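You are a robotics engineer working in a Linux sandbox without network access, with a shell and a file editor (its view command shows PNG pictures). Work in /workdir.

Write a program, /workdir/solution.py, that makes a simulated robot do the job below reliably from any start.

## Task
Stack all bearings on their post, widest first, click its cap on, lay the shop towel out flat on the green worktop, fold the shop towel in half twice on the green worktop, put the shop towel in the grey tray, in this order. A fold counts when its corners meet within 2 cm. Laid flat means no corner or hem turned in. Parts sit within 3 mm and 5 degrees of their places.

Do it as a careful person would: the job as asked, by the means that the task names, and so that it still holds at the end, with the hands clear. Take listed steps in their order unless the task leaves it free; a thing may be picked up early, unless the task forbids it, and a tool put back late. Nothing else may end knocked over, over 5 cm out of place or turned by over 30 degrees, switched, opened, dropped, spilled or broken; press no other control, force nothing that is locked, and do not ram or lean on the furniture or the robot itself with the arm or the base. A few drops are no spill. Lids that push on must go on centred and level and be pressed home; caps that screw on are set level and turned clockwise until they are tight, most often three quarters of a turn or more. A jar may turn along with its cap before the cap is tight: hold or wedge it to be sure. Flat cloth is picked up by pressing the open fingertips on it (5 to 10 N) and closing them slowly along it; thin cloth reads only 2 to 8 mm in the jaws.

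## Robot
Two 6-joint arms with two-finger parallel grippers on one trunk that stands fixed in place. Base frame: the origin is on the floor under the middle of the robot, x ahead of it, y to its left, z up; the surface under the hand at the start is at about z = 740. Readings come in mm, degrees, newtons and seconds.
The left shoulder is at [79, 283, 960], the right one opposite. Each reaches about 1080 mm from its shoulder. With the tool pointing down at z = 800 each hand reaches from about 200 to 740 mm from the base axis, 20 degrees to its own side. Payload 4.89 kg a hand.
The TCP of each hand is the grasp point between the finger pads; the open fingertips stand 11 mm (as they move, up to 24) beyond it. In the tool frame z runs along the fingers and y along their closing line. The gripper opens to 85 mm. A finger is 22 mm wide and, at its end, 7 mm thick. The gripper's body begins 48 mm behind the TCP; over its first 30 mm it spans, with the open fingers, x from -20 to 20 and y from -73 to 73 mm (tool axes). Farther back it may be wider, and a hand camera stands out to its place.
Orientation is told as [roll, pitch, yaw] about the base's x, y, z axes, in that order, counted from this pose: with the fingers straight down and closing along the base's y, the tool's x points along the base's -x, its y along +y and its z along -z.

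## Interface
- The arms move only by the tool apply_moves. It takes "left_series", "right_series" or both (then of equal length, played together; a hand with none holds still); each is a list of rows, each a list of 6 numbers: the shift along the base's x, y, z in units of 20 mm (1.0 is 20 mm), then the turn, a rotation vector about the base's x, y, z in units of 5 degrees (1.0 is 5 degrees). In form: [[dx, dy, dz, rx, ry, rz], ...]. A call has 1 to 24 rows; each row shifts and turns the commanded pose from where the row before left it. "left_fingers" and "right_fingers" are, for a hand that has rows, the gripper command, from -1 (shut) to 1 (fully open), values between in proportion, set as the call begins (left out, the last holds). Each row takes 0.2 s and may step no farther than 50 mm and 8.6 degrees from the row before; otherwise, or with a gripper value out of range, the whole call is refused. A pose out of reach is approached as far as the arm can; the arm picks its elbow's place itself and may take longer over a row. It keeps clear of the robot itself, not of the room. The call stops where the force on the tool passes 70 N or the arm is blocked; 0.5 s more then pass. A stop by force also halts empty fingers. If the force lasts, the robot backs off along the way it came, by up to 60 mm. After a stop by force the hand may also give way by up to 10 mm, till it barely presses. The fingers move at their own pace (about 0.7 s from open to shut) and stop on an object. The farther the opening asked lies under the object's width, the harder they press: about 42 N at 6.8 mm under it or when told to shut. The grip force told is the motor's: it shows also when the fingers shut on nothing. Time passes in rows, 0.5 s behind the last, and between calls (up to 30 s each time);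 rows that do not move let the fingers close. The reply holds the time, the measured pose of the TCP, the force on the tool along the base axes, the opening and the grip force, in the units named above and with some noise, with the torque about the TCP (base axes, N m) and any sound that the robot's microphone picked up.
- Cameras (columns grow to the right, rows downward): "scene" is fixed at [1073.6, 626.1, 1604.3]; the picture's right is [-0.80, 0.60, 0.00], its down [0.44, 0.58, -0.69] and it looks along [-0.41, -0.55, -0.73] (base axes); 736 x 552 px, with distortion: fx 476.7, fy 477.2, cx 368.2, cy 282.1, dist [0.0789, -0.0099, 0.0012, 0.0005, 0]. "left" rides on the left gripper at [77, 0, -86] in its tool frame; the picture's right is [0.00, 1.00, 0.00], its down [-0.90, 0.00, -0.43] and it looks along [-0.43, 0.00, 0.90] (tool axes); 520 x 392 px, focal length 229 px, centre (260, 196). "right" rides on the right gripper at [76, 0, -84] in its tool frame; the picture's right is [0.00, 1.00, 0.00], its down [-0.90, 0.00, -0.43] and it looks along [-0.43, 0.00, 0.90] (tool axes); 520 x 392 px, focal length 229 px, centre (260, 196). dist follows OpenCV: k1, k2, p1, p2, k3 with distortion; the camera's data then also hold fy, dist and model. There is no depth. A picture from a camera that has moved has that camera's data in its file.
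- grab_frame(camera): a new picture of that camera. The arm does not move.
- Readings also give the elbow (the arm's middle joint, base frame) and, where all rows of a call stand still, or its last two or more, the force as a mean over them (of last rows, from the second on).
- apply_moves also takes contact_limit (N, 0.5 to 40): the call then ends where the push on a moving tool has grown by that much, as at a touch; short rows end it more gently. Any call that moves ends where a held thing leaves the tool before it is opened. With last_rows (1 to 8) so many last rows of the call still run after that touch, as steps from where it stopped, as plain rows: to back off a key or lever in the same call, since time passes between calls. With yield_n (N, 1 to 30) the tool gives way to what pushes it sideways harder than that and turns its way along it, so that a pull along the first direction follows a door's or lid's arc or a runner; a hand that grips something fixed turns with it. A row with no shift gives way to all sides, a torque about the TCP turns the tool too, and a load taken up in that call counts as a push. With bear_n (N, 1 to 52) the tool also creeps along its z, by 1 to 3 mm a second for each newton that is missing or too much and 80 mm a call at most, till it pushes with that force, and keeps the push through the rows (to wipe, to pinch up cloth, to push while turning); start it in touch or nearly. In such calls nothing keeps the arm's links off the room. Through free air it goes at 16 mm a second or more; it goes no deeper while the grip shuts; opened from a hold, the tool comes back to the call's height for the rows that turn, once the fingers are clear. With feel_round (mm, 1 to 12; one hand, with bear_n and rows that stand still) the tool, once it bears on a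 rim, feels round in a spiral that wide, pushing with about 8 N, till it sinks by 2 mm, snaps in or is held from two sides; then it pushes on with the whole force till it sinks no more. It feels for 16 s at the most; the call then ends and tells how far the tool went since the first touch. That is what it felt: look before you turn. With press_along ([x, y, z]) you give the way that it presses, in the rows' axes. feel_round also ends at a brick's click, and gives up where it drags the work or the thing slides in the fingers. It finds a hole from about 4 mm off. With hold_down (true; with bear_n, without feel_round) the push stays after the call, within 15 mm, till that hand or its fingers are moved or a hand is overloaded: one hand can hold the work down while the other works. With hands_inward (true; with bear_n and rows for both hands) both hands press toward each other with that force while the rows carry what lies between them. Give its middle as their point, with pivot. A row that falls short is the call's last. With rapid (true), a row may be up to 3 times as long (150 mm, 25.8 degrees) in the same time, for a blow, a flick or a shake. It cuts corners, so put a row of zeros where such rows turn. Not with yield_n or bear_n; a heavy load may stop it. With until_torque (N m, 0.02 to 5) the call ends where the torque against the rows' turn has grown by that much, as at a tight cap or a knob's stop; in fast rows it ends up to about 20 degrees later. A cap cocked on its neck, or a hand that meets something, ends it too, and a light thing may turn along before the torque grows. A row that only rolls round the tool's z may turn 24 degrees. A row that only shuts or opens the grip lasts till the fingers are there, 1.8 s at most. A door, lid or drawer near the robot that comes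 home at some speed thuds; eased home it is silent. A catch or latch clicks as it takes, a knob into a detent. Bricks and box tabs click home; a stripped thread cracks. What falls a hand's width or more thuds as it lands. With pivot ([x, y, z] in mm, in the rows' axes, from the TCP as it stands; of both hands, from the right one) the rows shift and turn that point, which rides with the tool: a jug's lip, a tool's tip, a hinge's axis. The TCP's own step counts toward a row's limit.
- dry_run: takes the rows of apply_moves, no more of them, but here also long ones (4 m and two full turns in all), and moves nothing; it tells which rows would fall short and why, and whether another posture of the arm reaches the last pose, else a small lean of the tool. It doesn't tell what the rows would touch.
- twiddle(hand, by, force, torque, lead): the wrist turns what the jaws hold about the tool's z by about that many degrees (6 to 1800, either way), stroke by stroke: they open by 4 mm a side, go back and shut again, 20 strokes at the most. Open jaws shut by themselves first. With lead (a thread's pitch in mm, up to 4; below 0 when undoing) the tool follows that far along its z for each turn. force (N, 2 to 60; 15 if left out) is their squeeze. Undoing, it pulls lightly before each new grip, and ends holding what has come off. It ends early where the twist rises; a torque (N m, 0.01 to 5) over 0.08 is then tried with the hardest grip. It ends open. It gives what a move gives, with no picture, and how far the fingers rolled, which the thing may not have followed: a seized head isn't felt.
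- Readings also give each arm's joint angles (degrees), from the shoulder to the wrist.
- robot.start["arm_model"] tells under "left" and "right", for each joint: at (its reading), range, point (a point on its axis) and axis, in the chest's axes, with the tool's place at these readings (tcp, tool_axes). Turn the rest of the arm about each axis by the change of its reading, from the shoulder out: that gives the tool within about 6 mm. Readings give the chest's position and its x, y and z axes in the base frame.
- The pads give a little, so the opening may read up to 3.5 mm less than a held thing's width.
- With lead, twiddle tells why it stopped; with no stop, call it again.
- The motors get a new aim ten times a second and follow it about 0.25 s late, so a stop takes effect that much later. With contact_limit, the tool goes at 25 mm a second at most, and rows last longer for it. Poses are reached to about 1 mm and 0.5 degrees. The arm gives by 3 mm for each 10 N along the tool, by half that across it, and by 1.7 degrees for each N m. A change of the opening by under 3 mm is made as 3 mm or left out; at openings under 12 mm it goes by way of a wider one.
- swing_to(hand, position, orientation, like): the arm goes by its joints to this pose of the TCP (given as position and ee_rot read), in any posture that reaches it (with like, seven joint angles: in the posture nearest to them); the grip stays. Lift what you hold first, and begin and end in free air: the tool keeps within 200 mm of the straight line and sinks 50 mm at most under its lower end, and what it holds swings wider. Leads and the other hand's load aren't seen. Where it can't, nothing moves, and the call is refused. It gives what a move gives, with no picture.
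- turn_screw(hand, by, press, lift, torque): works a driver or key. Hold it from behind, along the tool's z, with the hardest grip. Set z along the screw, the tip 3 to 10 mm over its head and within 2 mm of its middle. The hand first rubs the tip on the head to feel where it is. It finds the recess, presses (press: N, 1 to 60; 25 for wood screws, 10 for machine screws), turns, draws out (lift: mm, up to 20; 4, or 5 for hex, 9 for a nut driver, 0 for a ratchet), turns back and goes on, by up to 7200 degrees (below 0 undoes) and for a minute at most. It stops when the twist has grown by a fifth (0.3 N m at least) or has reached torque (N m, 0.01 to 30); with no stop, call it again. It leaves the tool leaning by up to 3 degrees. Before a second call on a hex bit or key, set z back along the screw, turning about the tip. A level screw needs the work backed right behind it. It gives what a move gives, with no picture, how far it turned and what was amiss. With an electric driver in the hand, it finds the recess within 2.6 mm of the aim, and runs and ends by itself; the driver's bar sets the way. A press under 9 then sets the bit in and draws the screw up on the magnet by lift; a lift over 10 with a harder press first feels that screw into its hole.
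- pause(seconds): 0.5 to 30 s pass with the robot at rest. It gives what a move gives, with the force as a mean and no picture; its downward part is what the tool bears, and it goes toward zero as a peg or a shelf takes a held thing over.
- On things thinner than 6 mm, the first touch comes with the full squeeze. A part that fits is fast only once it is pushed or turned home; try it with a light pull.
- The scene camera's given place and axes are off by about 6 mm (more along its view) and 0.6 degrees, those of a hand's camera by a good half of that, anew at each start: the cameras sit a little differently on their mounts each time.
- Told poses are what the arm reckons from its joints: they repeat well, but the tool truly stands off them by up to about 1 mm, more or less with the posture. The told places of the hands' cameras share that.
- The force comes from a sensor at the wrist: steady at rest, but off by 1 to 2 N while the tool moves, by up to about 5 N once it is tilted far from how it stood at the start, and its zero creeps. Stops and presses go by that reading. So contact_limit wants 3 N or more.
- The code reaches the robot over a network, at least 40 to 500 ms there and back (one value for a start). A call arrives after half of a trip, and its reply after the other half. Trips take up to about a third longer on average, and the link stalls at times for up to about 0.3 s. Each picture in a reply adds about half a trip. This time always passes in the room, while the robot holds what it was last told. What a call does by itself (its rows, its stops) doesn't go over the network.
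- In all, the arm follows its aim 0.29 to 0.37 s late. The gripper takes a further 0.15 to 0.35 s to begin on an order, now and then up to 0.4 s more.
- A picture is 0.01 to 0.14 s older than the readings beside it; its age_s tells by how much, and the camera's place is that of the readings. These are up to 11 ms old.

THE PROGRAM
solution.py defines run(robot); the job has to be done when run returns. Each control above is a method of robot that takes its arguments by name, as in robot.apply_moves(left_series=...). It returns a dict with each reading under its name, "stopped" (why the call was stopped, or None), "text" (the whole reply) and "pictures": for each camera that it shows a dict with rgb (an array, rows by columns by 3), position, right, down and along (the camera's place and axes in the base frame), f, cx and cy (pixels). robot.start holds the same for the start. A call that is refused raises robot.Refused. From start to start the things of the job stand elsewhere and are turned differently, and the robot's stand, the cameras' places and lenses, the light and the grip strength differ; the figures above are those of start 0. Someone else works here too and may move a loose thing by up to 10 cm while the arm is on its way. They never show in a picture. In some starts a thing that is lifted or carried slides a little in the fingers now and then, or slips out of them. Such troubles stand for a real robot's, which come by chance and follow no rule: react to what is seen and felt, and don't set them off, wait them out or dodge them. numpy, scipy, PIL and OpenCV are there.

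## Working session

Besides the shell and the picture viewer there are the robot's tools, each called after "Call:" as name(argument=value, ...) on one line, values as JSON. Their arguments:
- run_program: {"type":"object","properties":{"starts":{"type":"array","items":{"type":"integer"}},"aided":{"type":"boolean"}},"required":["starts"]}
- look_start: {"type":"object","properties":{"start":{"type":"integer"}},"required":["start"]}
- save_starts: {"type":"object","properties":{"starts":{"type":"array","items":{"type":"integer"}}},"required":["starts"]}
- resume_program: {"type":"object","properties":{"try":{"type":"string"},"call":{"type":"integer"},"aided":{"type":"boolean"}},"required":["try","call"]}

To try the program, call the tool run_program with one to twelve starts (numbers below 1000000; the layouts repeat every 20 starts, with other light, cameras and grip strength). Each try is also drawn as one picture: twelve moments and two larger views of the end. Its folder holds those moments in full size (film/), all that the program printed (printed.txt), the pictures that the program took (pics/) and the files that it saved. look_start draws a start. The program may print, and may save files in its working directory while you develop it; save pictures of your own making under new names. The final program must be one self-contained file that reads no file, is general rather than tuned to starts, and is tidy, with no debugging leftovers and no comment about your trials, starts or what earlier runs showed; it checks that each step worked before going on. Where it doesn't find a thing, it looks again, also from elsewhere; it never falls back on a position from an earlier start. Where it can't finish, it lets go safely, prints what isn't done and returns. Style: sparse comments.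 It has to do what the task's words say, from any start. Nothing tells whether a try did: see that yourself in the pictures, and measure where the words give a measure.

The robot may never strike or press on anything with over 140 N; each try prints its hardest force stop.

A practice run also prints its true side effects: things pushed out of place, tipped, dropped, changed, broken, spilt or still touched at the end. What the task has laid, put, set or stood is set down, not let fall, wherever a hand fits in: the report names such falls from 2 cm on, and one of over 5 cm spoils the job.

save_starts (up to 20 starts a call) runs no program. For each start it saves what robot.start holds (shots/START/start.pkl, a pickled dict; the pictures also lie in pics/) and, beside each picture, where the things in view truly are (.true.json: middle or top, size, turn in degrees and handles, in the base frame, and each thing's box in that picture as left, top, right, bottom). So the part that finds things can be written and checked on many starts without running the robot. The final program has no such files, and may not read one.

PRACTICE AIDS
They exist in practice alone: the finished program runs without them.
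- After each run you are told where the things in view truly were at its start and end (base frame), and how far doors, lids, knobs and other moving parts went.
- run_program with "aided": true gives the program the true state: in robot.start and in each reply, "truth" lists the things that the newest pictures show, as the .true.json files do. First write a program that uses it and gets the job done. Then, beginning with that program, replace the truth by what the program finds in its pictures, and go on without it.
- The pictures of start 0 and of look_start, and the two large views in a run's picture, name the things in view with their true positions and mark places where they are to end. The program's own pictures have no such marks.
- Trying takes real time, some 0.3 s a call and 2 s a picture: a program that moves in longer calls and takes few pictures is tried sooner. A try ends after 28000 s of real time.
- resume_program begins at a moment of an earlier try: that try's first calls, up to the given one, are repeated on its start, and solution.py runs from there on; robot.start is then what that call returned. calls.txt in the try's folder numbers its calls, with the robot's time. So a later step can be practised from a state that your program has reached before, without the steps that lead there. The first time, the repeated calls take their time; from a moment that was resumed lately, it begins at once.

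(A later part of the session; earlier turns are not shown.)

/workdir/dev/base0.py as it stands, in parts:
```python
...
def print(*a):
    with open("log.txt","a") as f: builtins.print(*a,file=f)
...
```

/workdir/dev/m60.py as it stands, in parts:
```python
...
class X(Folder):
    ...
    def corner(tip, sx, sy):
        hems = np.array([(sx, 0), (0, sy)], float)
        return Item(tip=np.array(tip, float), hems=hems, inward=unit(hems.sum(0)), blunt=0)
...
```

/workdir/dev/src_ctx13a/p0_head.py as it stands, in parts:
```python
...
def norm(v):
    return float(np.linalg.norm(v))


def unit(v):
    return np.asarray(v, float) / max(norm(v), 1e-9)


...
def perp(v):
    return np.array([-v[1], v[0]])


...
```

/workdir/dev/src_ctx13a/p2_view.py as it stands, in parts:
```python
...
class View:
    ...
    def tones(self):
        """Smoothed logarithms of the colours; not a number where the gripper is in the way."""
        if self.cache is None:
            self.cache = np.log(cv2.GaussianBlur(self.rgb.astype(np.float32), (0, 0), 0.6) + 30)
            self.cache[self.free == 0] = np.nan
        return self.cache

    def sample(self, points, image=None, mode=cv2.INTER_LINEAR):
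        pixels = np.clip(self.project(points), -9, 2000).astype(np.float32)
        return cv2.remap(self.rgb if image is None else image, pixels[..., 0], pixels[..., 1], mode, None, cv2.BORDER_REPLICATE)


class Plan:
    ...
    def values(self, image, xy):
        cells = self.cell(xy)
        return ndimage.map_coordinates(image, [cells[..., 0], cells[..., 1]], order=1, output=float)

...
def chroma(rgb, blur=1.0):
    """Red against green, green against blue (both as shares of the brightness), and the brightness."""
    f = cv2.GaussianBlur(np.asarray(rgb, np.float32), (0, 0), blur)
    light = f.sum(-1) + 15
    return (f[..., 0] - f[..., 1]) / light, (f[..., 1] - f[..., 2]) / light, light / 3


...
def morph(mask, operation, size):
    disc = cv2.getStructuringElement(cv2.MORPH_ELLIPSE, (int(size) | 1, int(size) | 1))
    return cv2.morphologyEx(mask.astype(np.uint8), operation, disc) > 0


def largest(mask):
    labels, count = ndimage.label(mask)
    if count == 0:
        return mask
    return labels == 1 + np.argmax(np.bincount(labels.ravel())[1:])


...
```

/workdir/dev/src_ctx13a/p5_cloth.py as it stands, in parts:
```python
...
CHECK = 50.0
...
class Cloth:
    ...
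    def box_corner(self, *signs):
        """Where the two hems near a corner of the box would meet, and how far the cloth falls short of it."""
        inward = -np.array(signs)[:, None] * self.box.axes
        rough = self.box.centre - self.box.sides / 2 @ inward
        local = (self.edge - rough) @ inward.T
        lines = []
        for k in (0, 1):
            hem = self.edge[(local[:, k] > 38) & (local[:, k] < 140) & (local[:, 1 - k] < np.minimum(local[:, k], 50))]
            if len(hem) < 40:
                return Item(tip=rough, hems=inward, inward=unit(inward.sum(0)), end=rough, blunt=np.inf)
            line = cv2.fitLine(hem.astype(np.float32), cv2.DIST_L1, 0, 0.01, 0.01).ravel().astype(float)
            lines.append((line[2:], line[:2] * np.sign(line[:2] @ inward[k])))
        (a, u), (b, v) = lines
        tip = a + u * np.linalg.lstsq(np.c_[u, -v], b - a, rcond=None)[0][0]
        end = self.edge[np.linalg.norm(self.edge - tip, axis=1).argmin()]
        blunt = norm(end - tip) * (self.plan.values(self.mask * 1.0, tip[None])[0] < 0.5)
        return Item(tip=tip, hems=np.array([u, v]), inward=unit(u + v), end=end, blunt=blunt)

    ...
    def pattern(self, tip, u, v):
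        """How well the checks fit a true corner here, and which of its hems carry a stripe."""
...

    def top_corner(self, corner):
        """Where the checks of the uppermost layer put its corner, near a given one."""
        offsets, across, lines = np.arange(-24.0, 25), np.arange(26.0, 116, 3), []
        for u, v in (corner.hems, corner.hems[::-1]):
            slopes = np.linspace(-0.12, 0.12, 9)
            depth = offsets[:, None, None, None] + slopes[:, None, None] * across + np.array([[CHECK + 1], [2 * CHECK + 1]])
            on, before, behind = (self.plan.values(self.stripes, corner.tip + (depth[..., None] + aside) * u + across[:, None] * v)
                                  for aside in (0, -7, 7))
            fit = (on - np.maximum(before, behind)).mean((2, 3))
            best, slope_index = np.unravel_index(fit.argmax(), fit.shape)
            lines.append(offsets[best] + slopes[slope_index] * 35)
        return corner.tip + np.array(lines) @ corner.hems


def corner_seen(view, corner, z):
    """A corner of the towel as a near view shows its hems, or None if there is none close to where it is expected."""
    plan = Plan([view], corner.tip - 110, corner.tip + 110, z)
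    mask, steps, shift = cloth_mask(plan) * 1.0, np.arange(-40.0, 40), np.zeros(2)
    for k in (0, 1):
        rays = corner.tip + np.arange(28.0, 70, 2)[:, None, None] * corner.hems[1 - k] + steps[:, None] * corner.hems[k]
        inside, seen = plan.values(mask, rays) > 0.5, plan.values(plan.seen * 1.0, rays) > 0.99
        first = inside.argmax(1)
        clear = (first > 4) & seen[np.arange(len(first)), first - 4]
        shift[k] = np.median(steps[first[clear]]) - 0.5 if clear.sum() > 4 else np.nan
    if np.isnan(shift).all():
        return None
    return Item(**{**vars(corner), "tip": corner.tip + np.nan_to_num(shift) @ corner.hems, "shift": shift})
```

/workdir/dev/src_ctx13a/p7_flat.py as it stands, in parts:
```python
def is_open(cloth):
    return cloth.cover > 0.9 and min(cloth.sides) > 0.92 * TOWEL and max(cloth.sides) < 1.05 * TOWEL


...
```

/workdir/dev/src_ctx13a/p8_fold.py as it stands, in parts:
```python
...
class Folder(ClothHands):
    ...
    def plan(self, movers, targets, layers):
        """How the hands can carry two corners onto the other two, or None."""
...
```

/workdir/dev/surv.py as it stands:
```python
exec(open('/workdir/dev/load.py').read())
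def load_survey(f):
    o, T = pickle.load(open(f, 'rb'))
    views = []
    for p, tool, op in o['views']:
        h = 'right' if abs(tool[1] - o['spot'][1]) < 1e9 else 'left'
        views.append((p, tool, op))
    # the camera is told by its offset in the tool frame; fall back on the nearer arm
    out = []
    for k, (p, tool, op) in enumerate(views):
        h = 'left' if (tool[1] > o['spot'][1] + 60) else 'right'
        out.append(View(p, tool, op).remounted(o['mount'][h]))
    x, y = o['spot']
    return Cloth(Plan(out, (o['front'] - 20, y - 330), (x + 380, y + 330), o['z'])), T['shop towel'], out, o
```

View /workdir/pics/m.png

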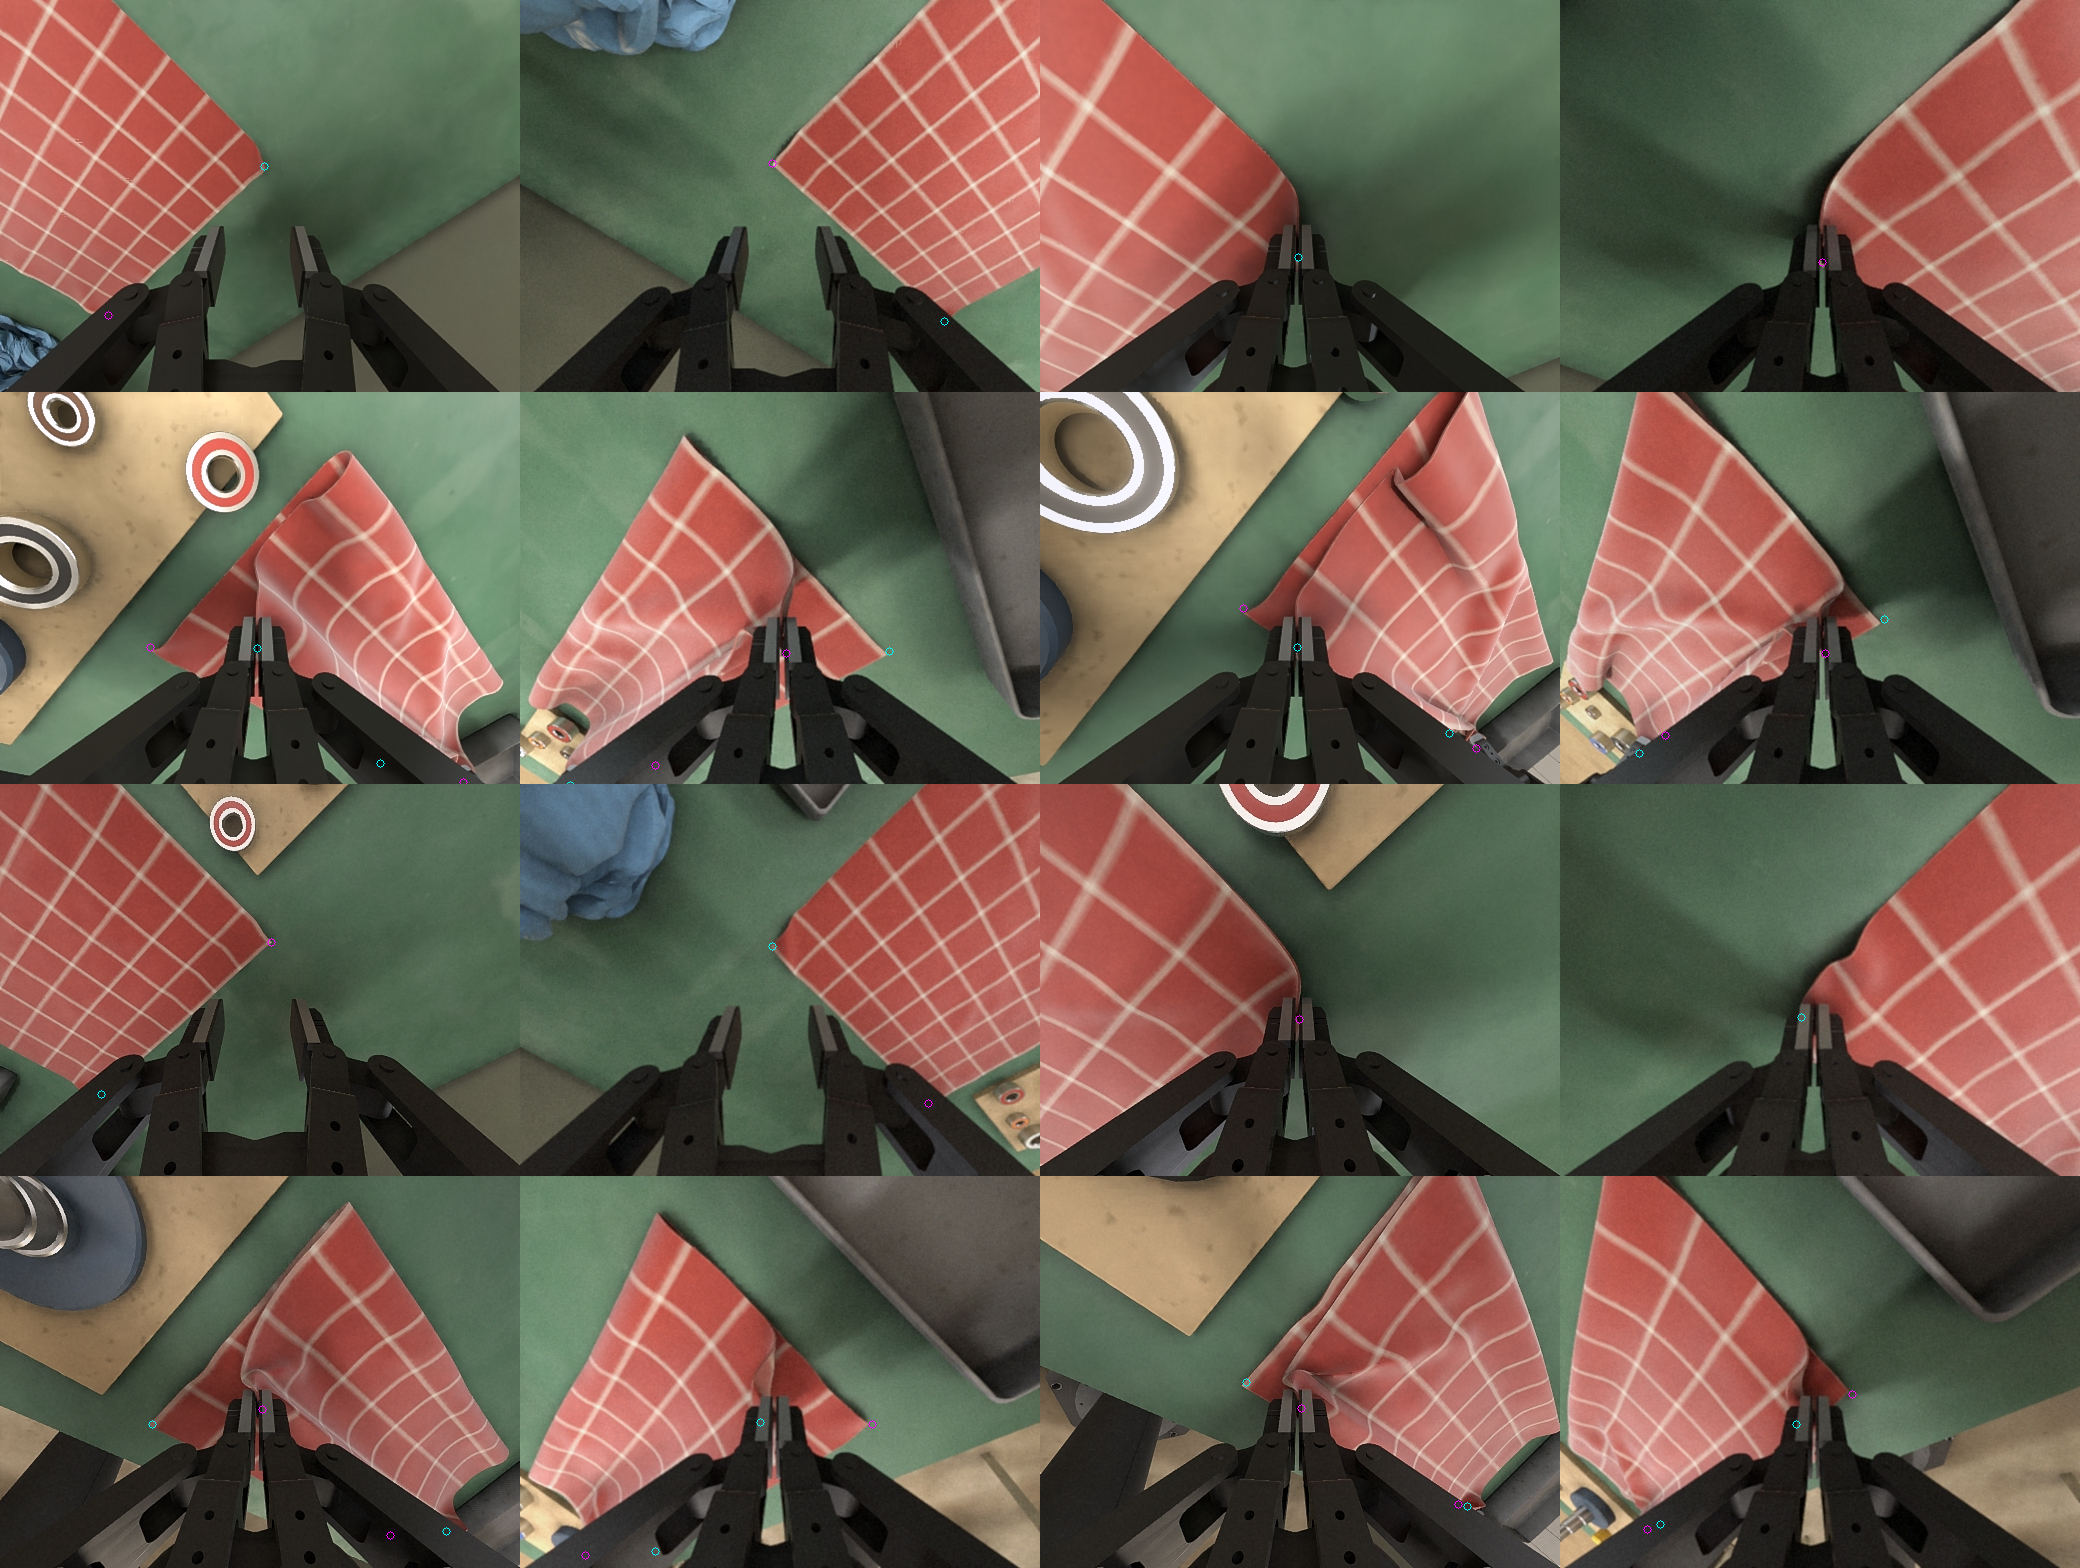

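```bash
cd /workdir && python - <<'E'
import re
p='src/p5_cloth.py'; s=open(p).read()
s=s.replace('''            return Item(tip=rough, hems=inward, inward=unit(inward.sum(0)), end=rough, blunt=np.inf)
''','''            return Item(tip=rough, hems=inward, inward=unit(inward.sum(0)), end=rough, blunt=np.inf)
''')
a=s.index("    def top_corner(self, corner):"); b=s.index("def corner_seen(")
s=s[:a]+'''    def first_kind(self):
        """The kind of the frame's first corner: 1 if just one of its hems carries a stripe. Kinds alternate all round."""
        fits = [self.pattern(corner.tip, *corner.hems) for corner in self.frame]
        return int(sum(match ** 3 * (-1) ** (sum(lined) + k) for k, (match, lined) in enumerate(fits)) < 0)

    def margin(self):
        """The least width of the checks along the hems; it is small where a hem is turned in."""
        widths, depths = [], np.arange(22.0, 62)
        for a, b in zip(self.frame, self.frame[1:] + self.frame[:1]):
            along = unit(b.tip - a.tip)
            inward = perp(along) * np.sign(perp(along) @ a.inward)
            rays = a.tip + np.arange(40, norm(b.tip - a.tip) - 40, 3)[:, None, None] * along + np.arange(-30, 50)[:, None] * inward
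            hem = rays[np.arange(len(rays)), (self.plan.values(self.mask * 1.0, rays) > 0.5).argmax(1)]
            pale = self.plan.values(self.stripes, hem[:, None] + depths[:, None] * inward)
            widths.append(depths[ndimage.median_filter(pale, (13, 1)).argmax(1)].min())
        return min(widths)


'''+s[b:]
s+='''


def on_level(xy, z):
    return np.dstack([xy, np.full(xy.shape[:2], z)])


def tip_offset(view, corner, z):
    """How far along the hems of a corner the outermost tip of cloth lies; the fingers may be close by."""
    steps = np.arange(-36.0, 44, 0.5)
    red, yellow, _ = chroma(view.sample(on_level(corner.tip + steps[:, None, None] * corner.hems[0] + steps[:, None] * corner.hems[1], z)))
    checks = morph(morph((red > 0.075) & (yellow < 0.55 * red), cv2.MORPH_OPEN, 5), cv2.MORPH_DILATE, 25)
    cells = np.argwhere(largest(checks & morph((red > 0.01) & (yellow < np.maximum(0.085, 0.6 * red)), cv2.MORPH_OPEN, 5)))
    return steps[cells[np.argsort(cells.sum(1))[:40]].min(0)] if len(cells) > 400 else None


def stripe_offset(view, corner, z, hem, expected):
    """How far along one hem of a corner the stripes of the uppermost layer put that layer's end, or None."""
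    offsets, across, fits = np.arange(-24.0, 25) + round(expected), np.arange(24.0, 96, 2), []
    along = np.arange(offsets[0] + CHECK - 12, offsets[-1] + 2 * CHECK + 12)
    for skew in np.linspace(-0.2, 0.2, 11):
        points = corner.tip + (along[:, None] + skew * (across - 40))[..., None] * corner.hems[hem] + across[:, None] * corner.hems[1 - hem]
        green = view.sample(on_level(points, z), view.tones())[..., 1]
        ridge = np.clip(green - np.maximum(np.roll(green, 6, 0), np.roll(green, -6, 0)), -0.05, 0.25)
        fits.append(np.nansum(ridge, 1) / np.maximum(np.isfinite(ridge).sum(1), 12))
    fit = ndimage.gaussian_filter1d(np.array(fits), 1.0, axis=1).max(0)
    first, second = (np.interp(offsets + k * CHECK, along, f) for k, f in ((1, fit), (2, ndimage.maximum_filter1d(fit, 9))))
    best = (first + second + 0.3 * np.interp(offsets + 2 * CHECK - 2, along, fit)).argmax()
    return offsets[best] if first[best] + second[best] > 0.14 else None
'''
open(p,'w').write(s)
E
cat > dev/t_margin.py <<'E'
import sys
exec(open('/workdir/dev/surv.py').read())
for f in sorted(sum((glob.glob(f'runs/{r}_start*/survey_*.pkl') for r in sys.argv[1:]), [])):
    o, T = pickle.load(open(f, 'rb'))
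    if T['shop towel']['lies_open'] < 0.88: continue
    c, t, views, o = load_survey(f)
    if not c.found or not c.whole or not is_open(c): continue
    C = np.array(t['own_corners'], float)
    idx = [int(np.linalg.norm(C[:, :2] - k.tip, axis=1).argmin()) for k in c.frame]
    print(f[5:-4], t['lies_open'], min(c.sides).round(), max(k.blunt for k in c.frame).round(), 'margin', c.margin(), 'OK' if c.first_kind() == idx[0] % 2 else 'KIND WRONG')
E
python dev/t_margin.py 035 032 031 | awk '{printf "%s | ", $0; if (NR%2==0) print ""}'
```

```text
Traceback (most recent call last):
  File "/workdir/dev/t_margin.py", line 10, in <module>
    print(f[5:-4], t['lies_open'], min(c.sides).round(), max(k.blunt for k in c.frame).round(), 'margin', c.margin(), 'OK' if c.first_kind() == idx[0] % 2 else 'KIND WRONG')
                                   ^^^^^^^^^^^^^^^^^^
AttributeError: 'float' object has no attribute 'round'
```

```bash
cd /workdir && sed -i 's/min(c.sides).round(), max(k.blunt for k in c.frame).round()/round(min(c.sides)), np.round(max(k.blunt for k in c.frame))/' dev/t_margin.py && python dev/t_margin.py 035 032 031 | sed 's/_start//; s/survey_//; s/margin/m/' | awk '{printf "%s | ", $0; if (NR%3==0) print ""}'
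```

```text
0310/02 0.97 384 21.0 m 41.0 OK | 0310/03 0.97 385 12.0 m 42.0 OK | 0310/04 1.0 394 14.0 m 45.0 OK | 
0310/05 1.0 393 7.0 m 45.0 OK | 03116/02 0.98 390 22.0 m 42.0 OK | 03116/03 0.98 395 8.0 m 46.0 OK | 
03116/04 0.97 388 9.0 m 46.0 OK | 03117/02 0.96 379 10.0 m 38.0 OK | 03117/03 0.97 379 17.0 m 38.0 OK | 
03117/04 0.99 393 23.0 m 45.0 OK | 03117/05 0.98 388 14.0 m 23.0 OK | 03117/06 0.99 387 19.0 m 40.0 OK | 
03117/07 1.0 393 18.0 m 44.0 OK | 03117/08 0.96 378 26.0 m 22.0 OK | 03117/09 0.93 381 14.0 m 22.0 OK | 
03119/04 0.98 386 15.0 m 43.0 OK | 03119/05 0.98 389 10.0 m 43.0 OK | 0312/02 0.98 390 12.0 m 46.0 OK | 
0312/03 0.98 389 6.0 m 46.0 OK | 0312/04 0.98 384 7.0 m 47.0 OK | 0314/02 0.99 392 23.0 m 46.0 OK | 
0314/03 1.0 393 8.0 m 46.0 OK | 0315/05 0.97 383 17.0 m 38.0 OK | 0315/06 0.98 387 9.0 m 43.0 OK | 
0318/01 0.95 368 15.0 m 31.0 OK | 0318/02 0.98 384 12.0 m 37.0 OK | 0318/03 0.98 392 23.0 m 45.0 OK | 
0318/04 0.99 392 10.0 m 45.0 OK | 0319/02 0.98 372 7.0 m 22.0 OK | 0319/03 0.98 378 8.0 m 23.0 OK | 
0319/04 0.98 393 22.0 m 45.0 OK | 0319/05 0.98 396 24.0 m 45.0 OK | 0319/06 1.0 394 22.0 m 44.0 OK | 
0319/07 1.0 396 10.0 m 44.0 OK | 03240/03 0.99 390 11.0 m 46.0 OK | 03240/04 0.99 392 9.0 m 46.0 OK | 
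03241/03 0.99 393 15.0 m 45.0 OK | 03241/04 0.99 394 10.0 m 46.0 OK | 03242/03 1.0 387 6.0 m 46.0 OK | 
03242/04 1.0 386 7.0 m 46.0 OK | 03242/05 1.0 392 6.0 m 46.0 OK | 03243/03 0.97 390 12.0 m 44.0 OK | 
03243/04 0.98 392 6.0 m 44.0 OK | 03244/02 0.99 394 24.0 m 47.0 OK | 03244/03 0.99 393 7.0 m 47.0 OK | 
03246/02 0.99 387 15.0 m 45.0 OK | 03246/03 0.99 392 6.0 m 46.0 OK | 03247/02 1.0 394 19.0 m 47.0 OK | 
03247/03 1.0 395 5.0 m 46.0 OK | 03250/02 0.97 378 7.0 m 42.0 OK | 03250/03 0.97 390 13.0 m 47.0 OK | 
03250/04 0.99 393 15.0 m 47.0 OK | 03250/05 0.99 394 9.0 m 46.0 OK | 03250/06 0.99 395 16.0 m 45.0 OK | 
03251/02 0.98 394 23.0 m 46.0 OK | 03251/03 0.98 396 8.0 m 46.0 OK | 03251/04 0.98 394 16.0 m 46.0 OK | 
03252/05 0.99 390 38.0 m 44.0 OK | 03254/02 0.98 392 16.0 m 46.0 OK | 03254/03 1.0 396 14.0 m 46.0 OK | 
03254/04 0.99 393 21.0 m 45.0 OK | 03254/05 1.0 393 7.0 m 45.0 OK | 03258/02 0.99 394 10.0 m 46.0 OK | 
03258/03 0.99 393 4.0 m 46.0 OK | 03258/04 0.98 383 5.0 m 44.0 OK | 03258/05 0.99 390 12.0 m 41.0 OK | 
03258/06 0.99 394 11.0 m 43.0 OK | 03258/07 0.99 376 9.0 m 44.0 OK | 03258/08 1.0 396 12.0 m 45.0 OK | 
03258/09 1.0 396 9.0 m 45.0 OK | 03258/10 0.99 394 12.0 m 45.0 OK | 03560/03 0.98 392 13.0 m 46.0 OK | 
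03560/04 0.98 394 11.0 m 47.0 OK | 03561/04 0.97 383 25.0 m 36.0 OK | 03561/05 0.99 395 18.0 m 46.0 OK | 
03561/06 0.98 388 23.0 m 43.0 OK | 03561/07 0.99 393 18.0 m 46.0 OK | 03562/02 1.0 392 15.0 m 46.0 OK | 
03562/03 1.0 392 8.0 m 47.0 OK | 03562/04 0.97 390 8.0 m 46.0 OK | 03564/01 0.96 371 16.0 m 36.0 OK | 
03564/02 0.97 377 10.0 m 32.0 OK | 03564/03 0.97 375 20.0 m 40.0 OK | 03564/04 0.97 377 6.0 m 40.0 OK | 
03564/05 0.96 375 20.0 m 33.0 OK | 03564/06 0.96 377 21.0 m 33.0 OK | 03565/02 0.99 392 21.0 m 46.0 OK | 
03565/03 0.95 386 10.0 m 28.0 OK | 03565/04 0.99 395 12.0 m 46.0 OK | 03565/05 0.99 395 6.0 m 46.0 OK | 
03566/02 0.98 394 16.0 m 47.0 OK | 03566/03 0.98 394 7.0 m 47.0 OK | 03568/02 0.98 391 12.0 m 46.0 OK | 
03568/03 0.98 391 6.0 m 46.0 OK | 03570/05 0.98 387 4.0 m 44.0 OK | 03570/06 0.98 388 4.0 m 44.0 OK | 
03573/03 0.98 389 6.0 m 46.0 OK | 03573/04 0.98 390 6.0 m 46.0 OK | 03574/02 0.98 391 17.0 m 45.0 OK | 
03574/03 0.99 391 11.0 m 45.0 OK | 03574/04 0.99 389 18.0 m 45.0 OK | 
```

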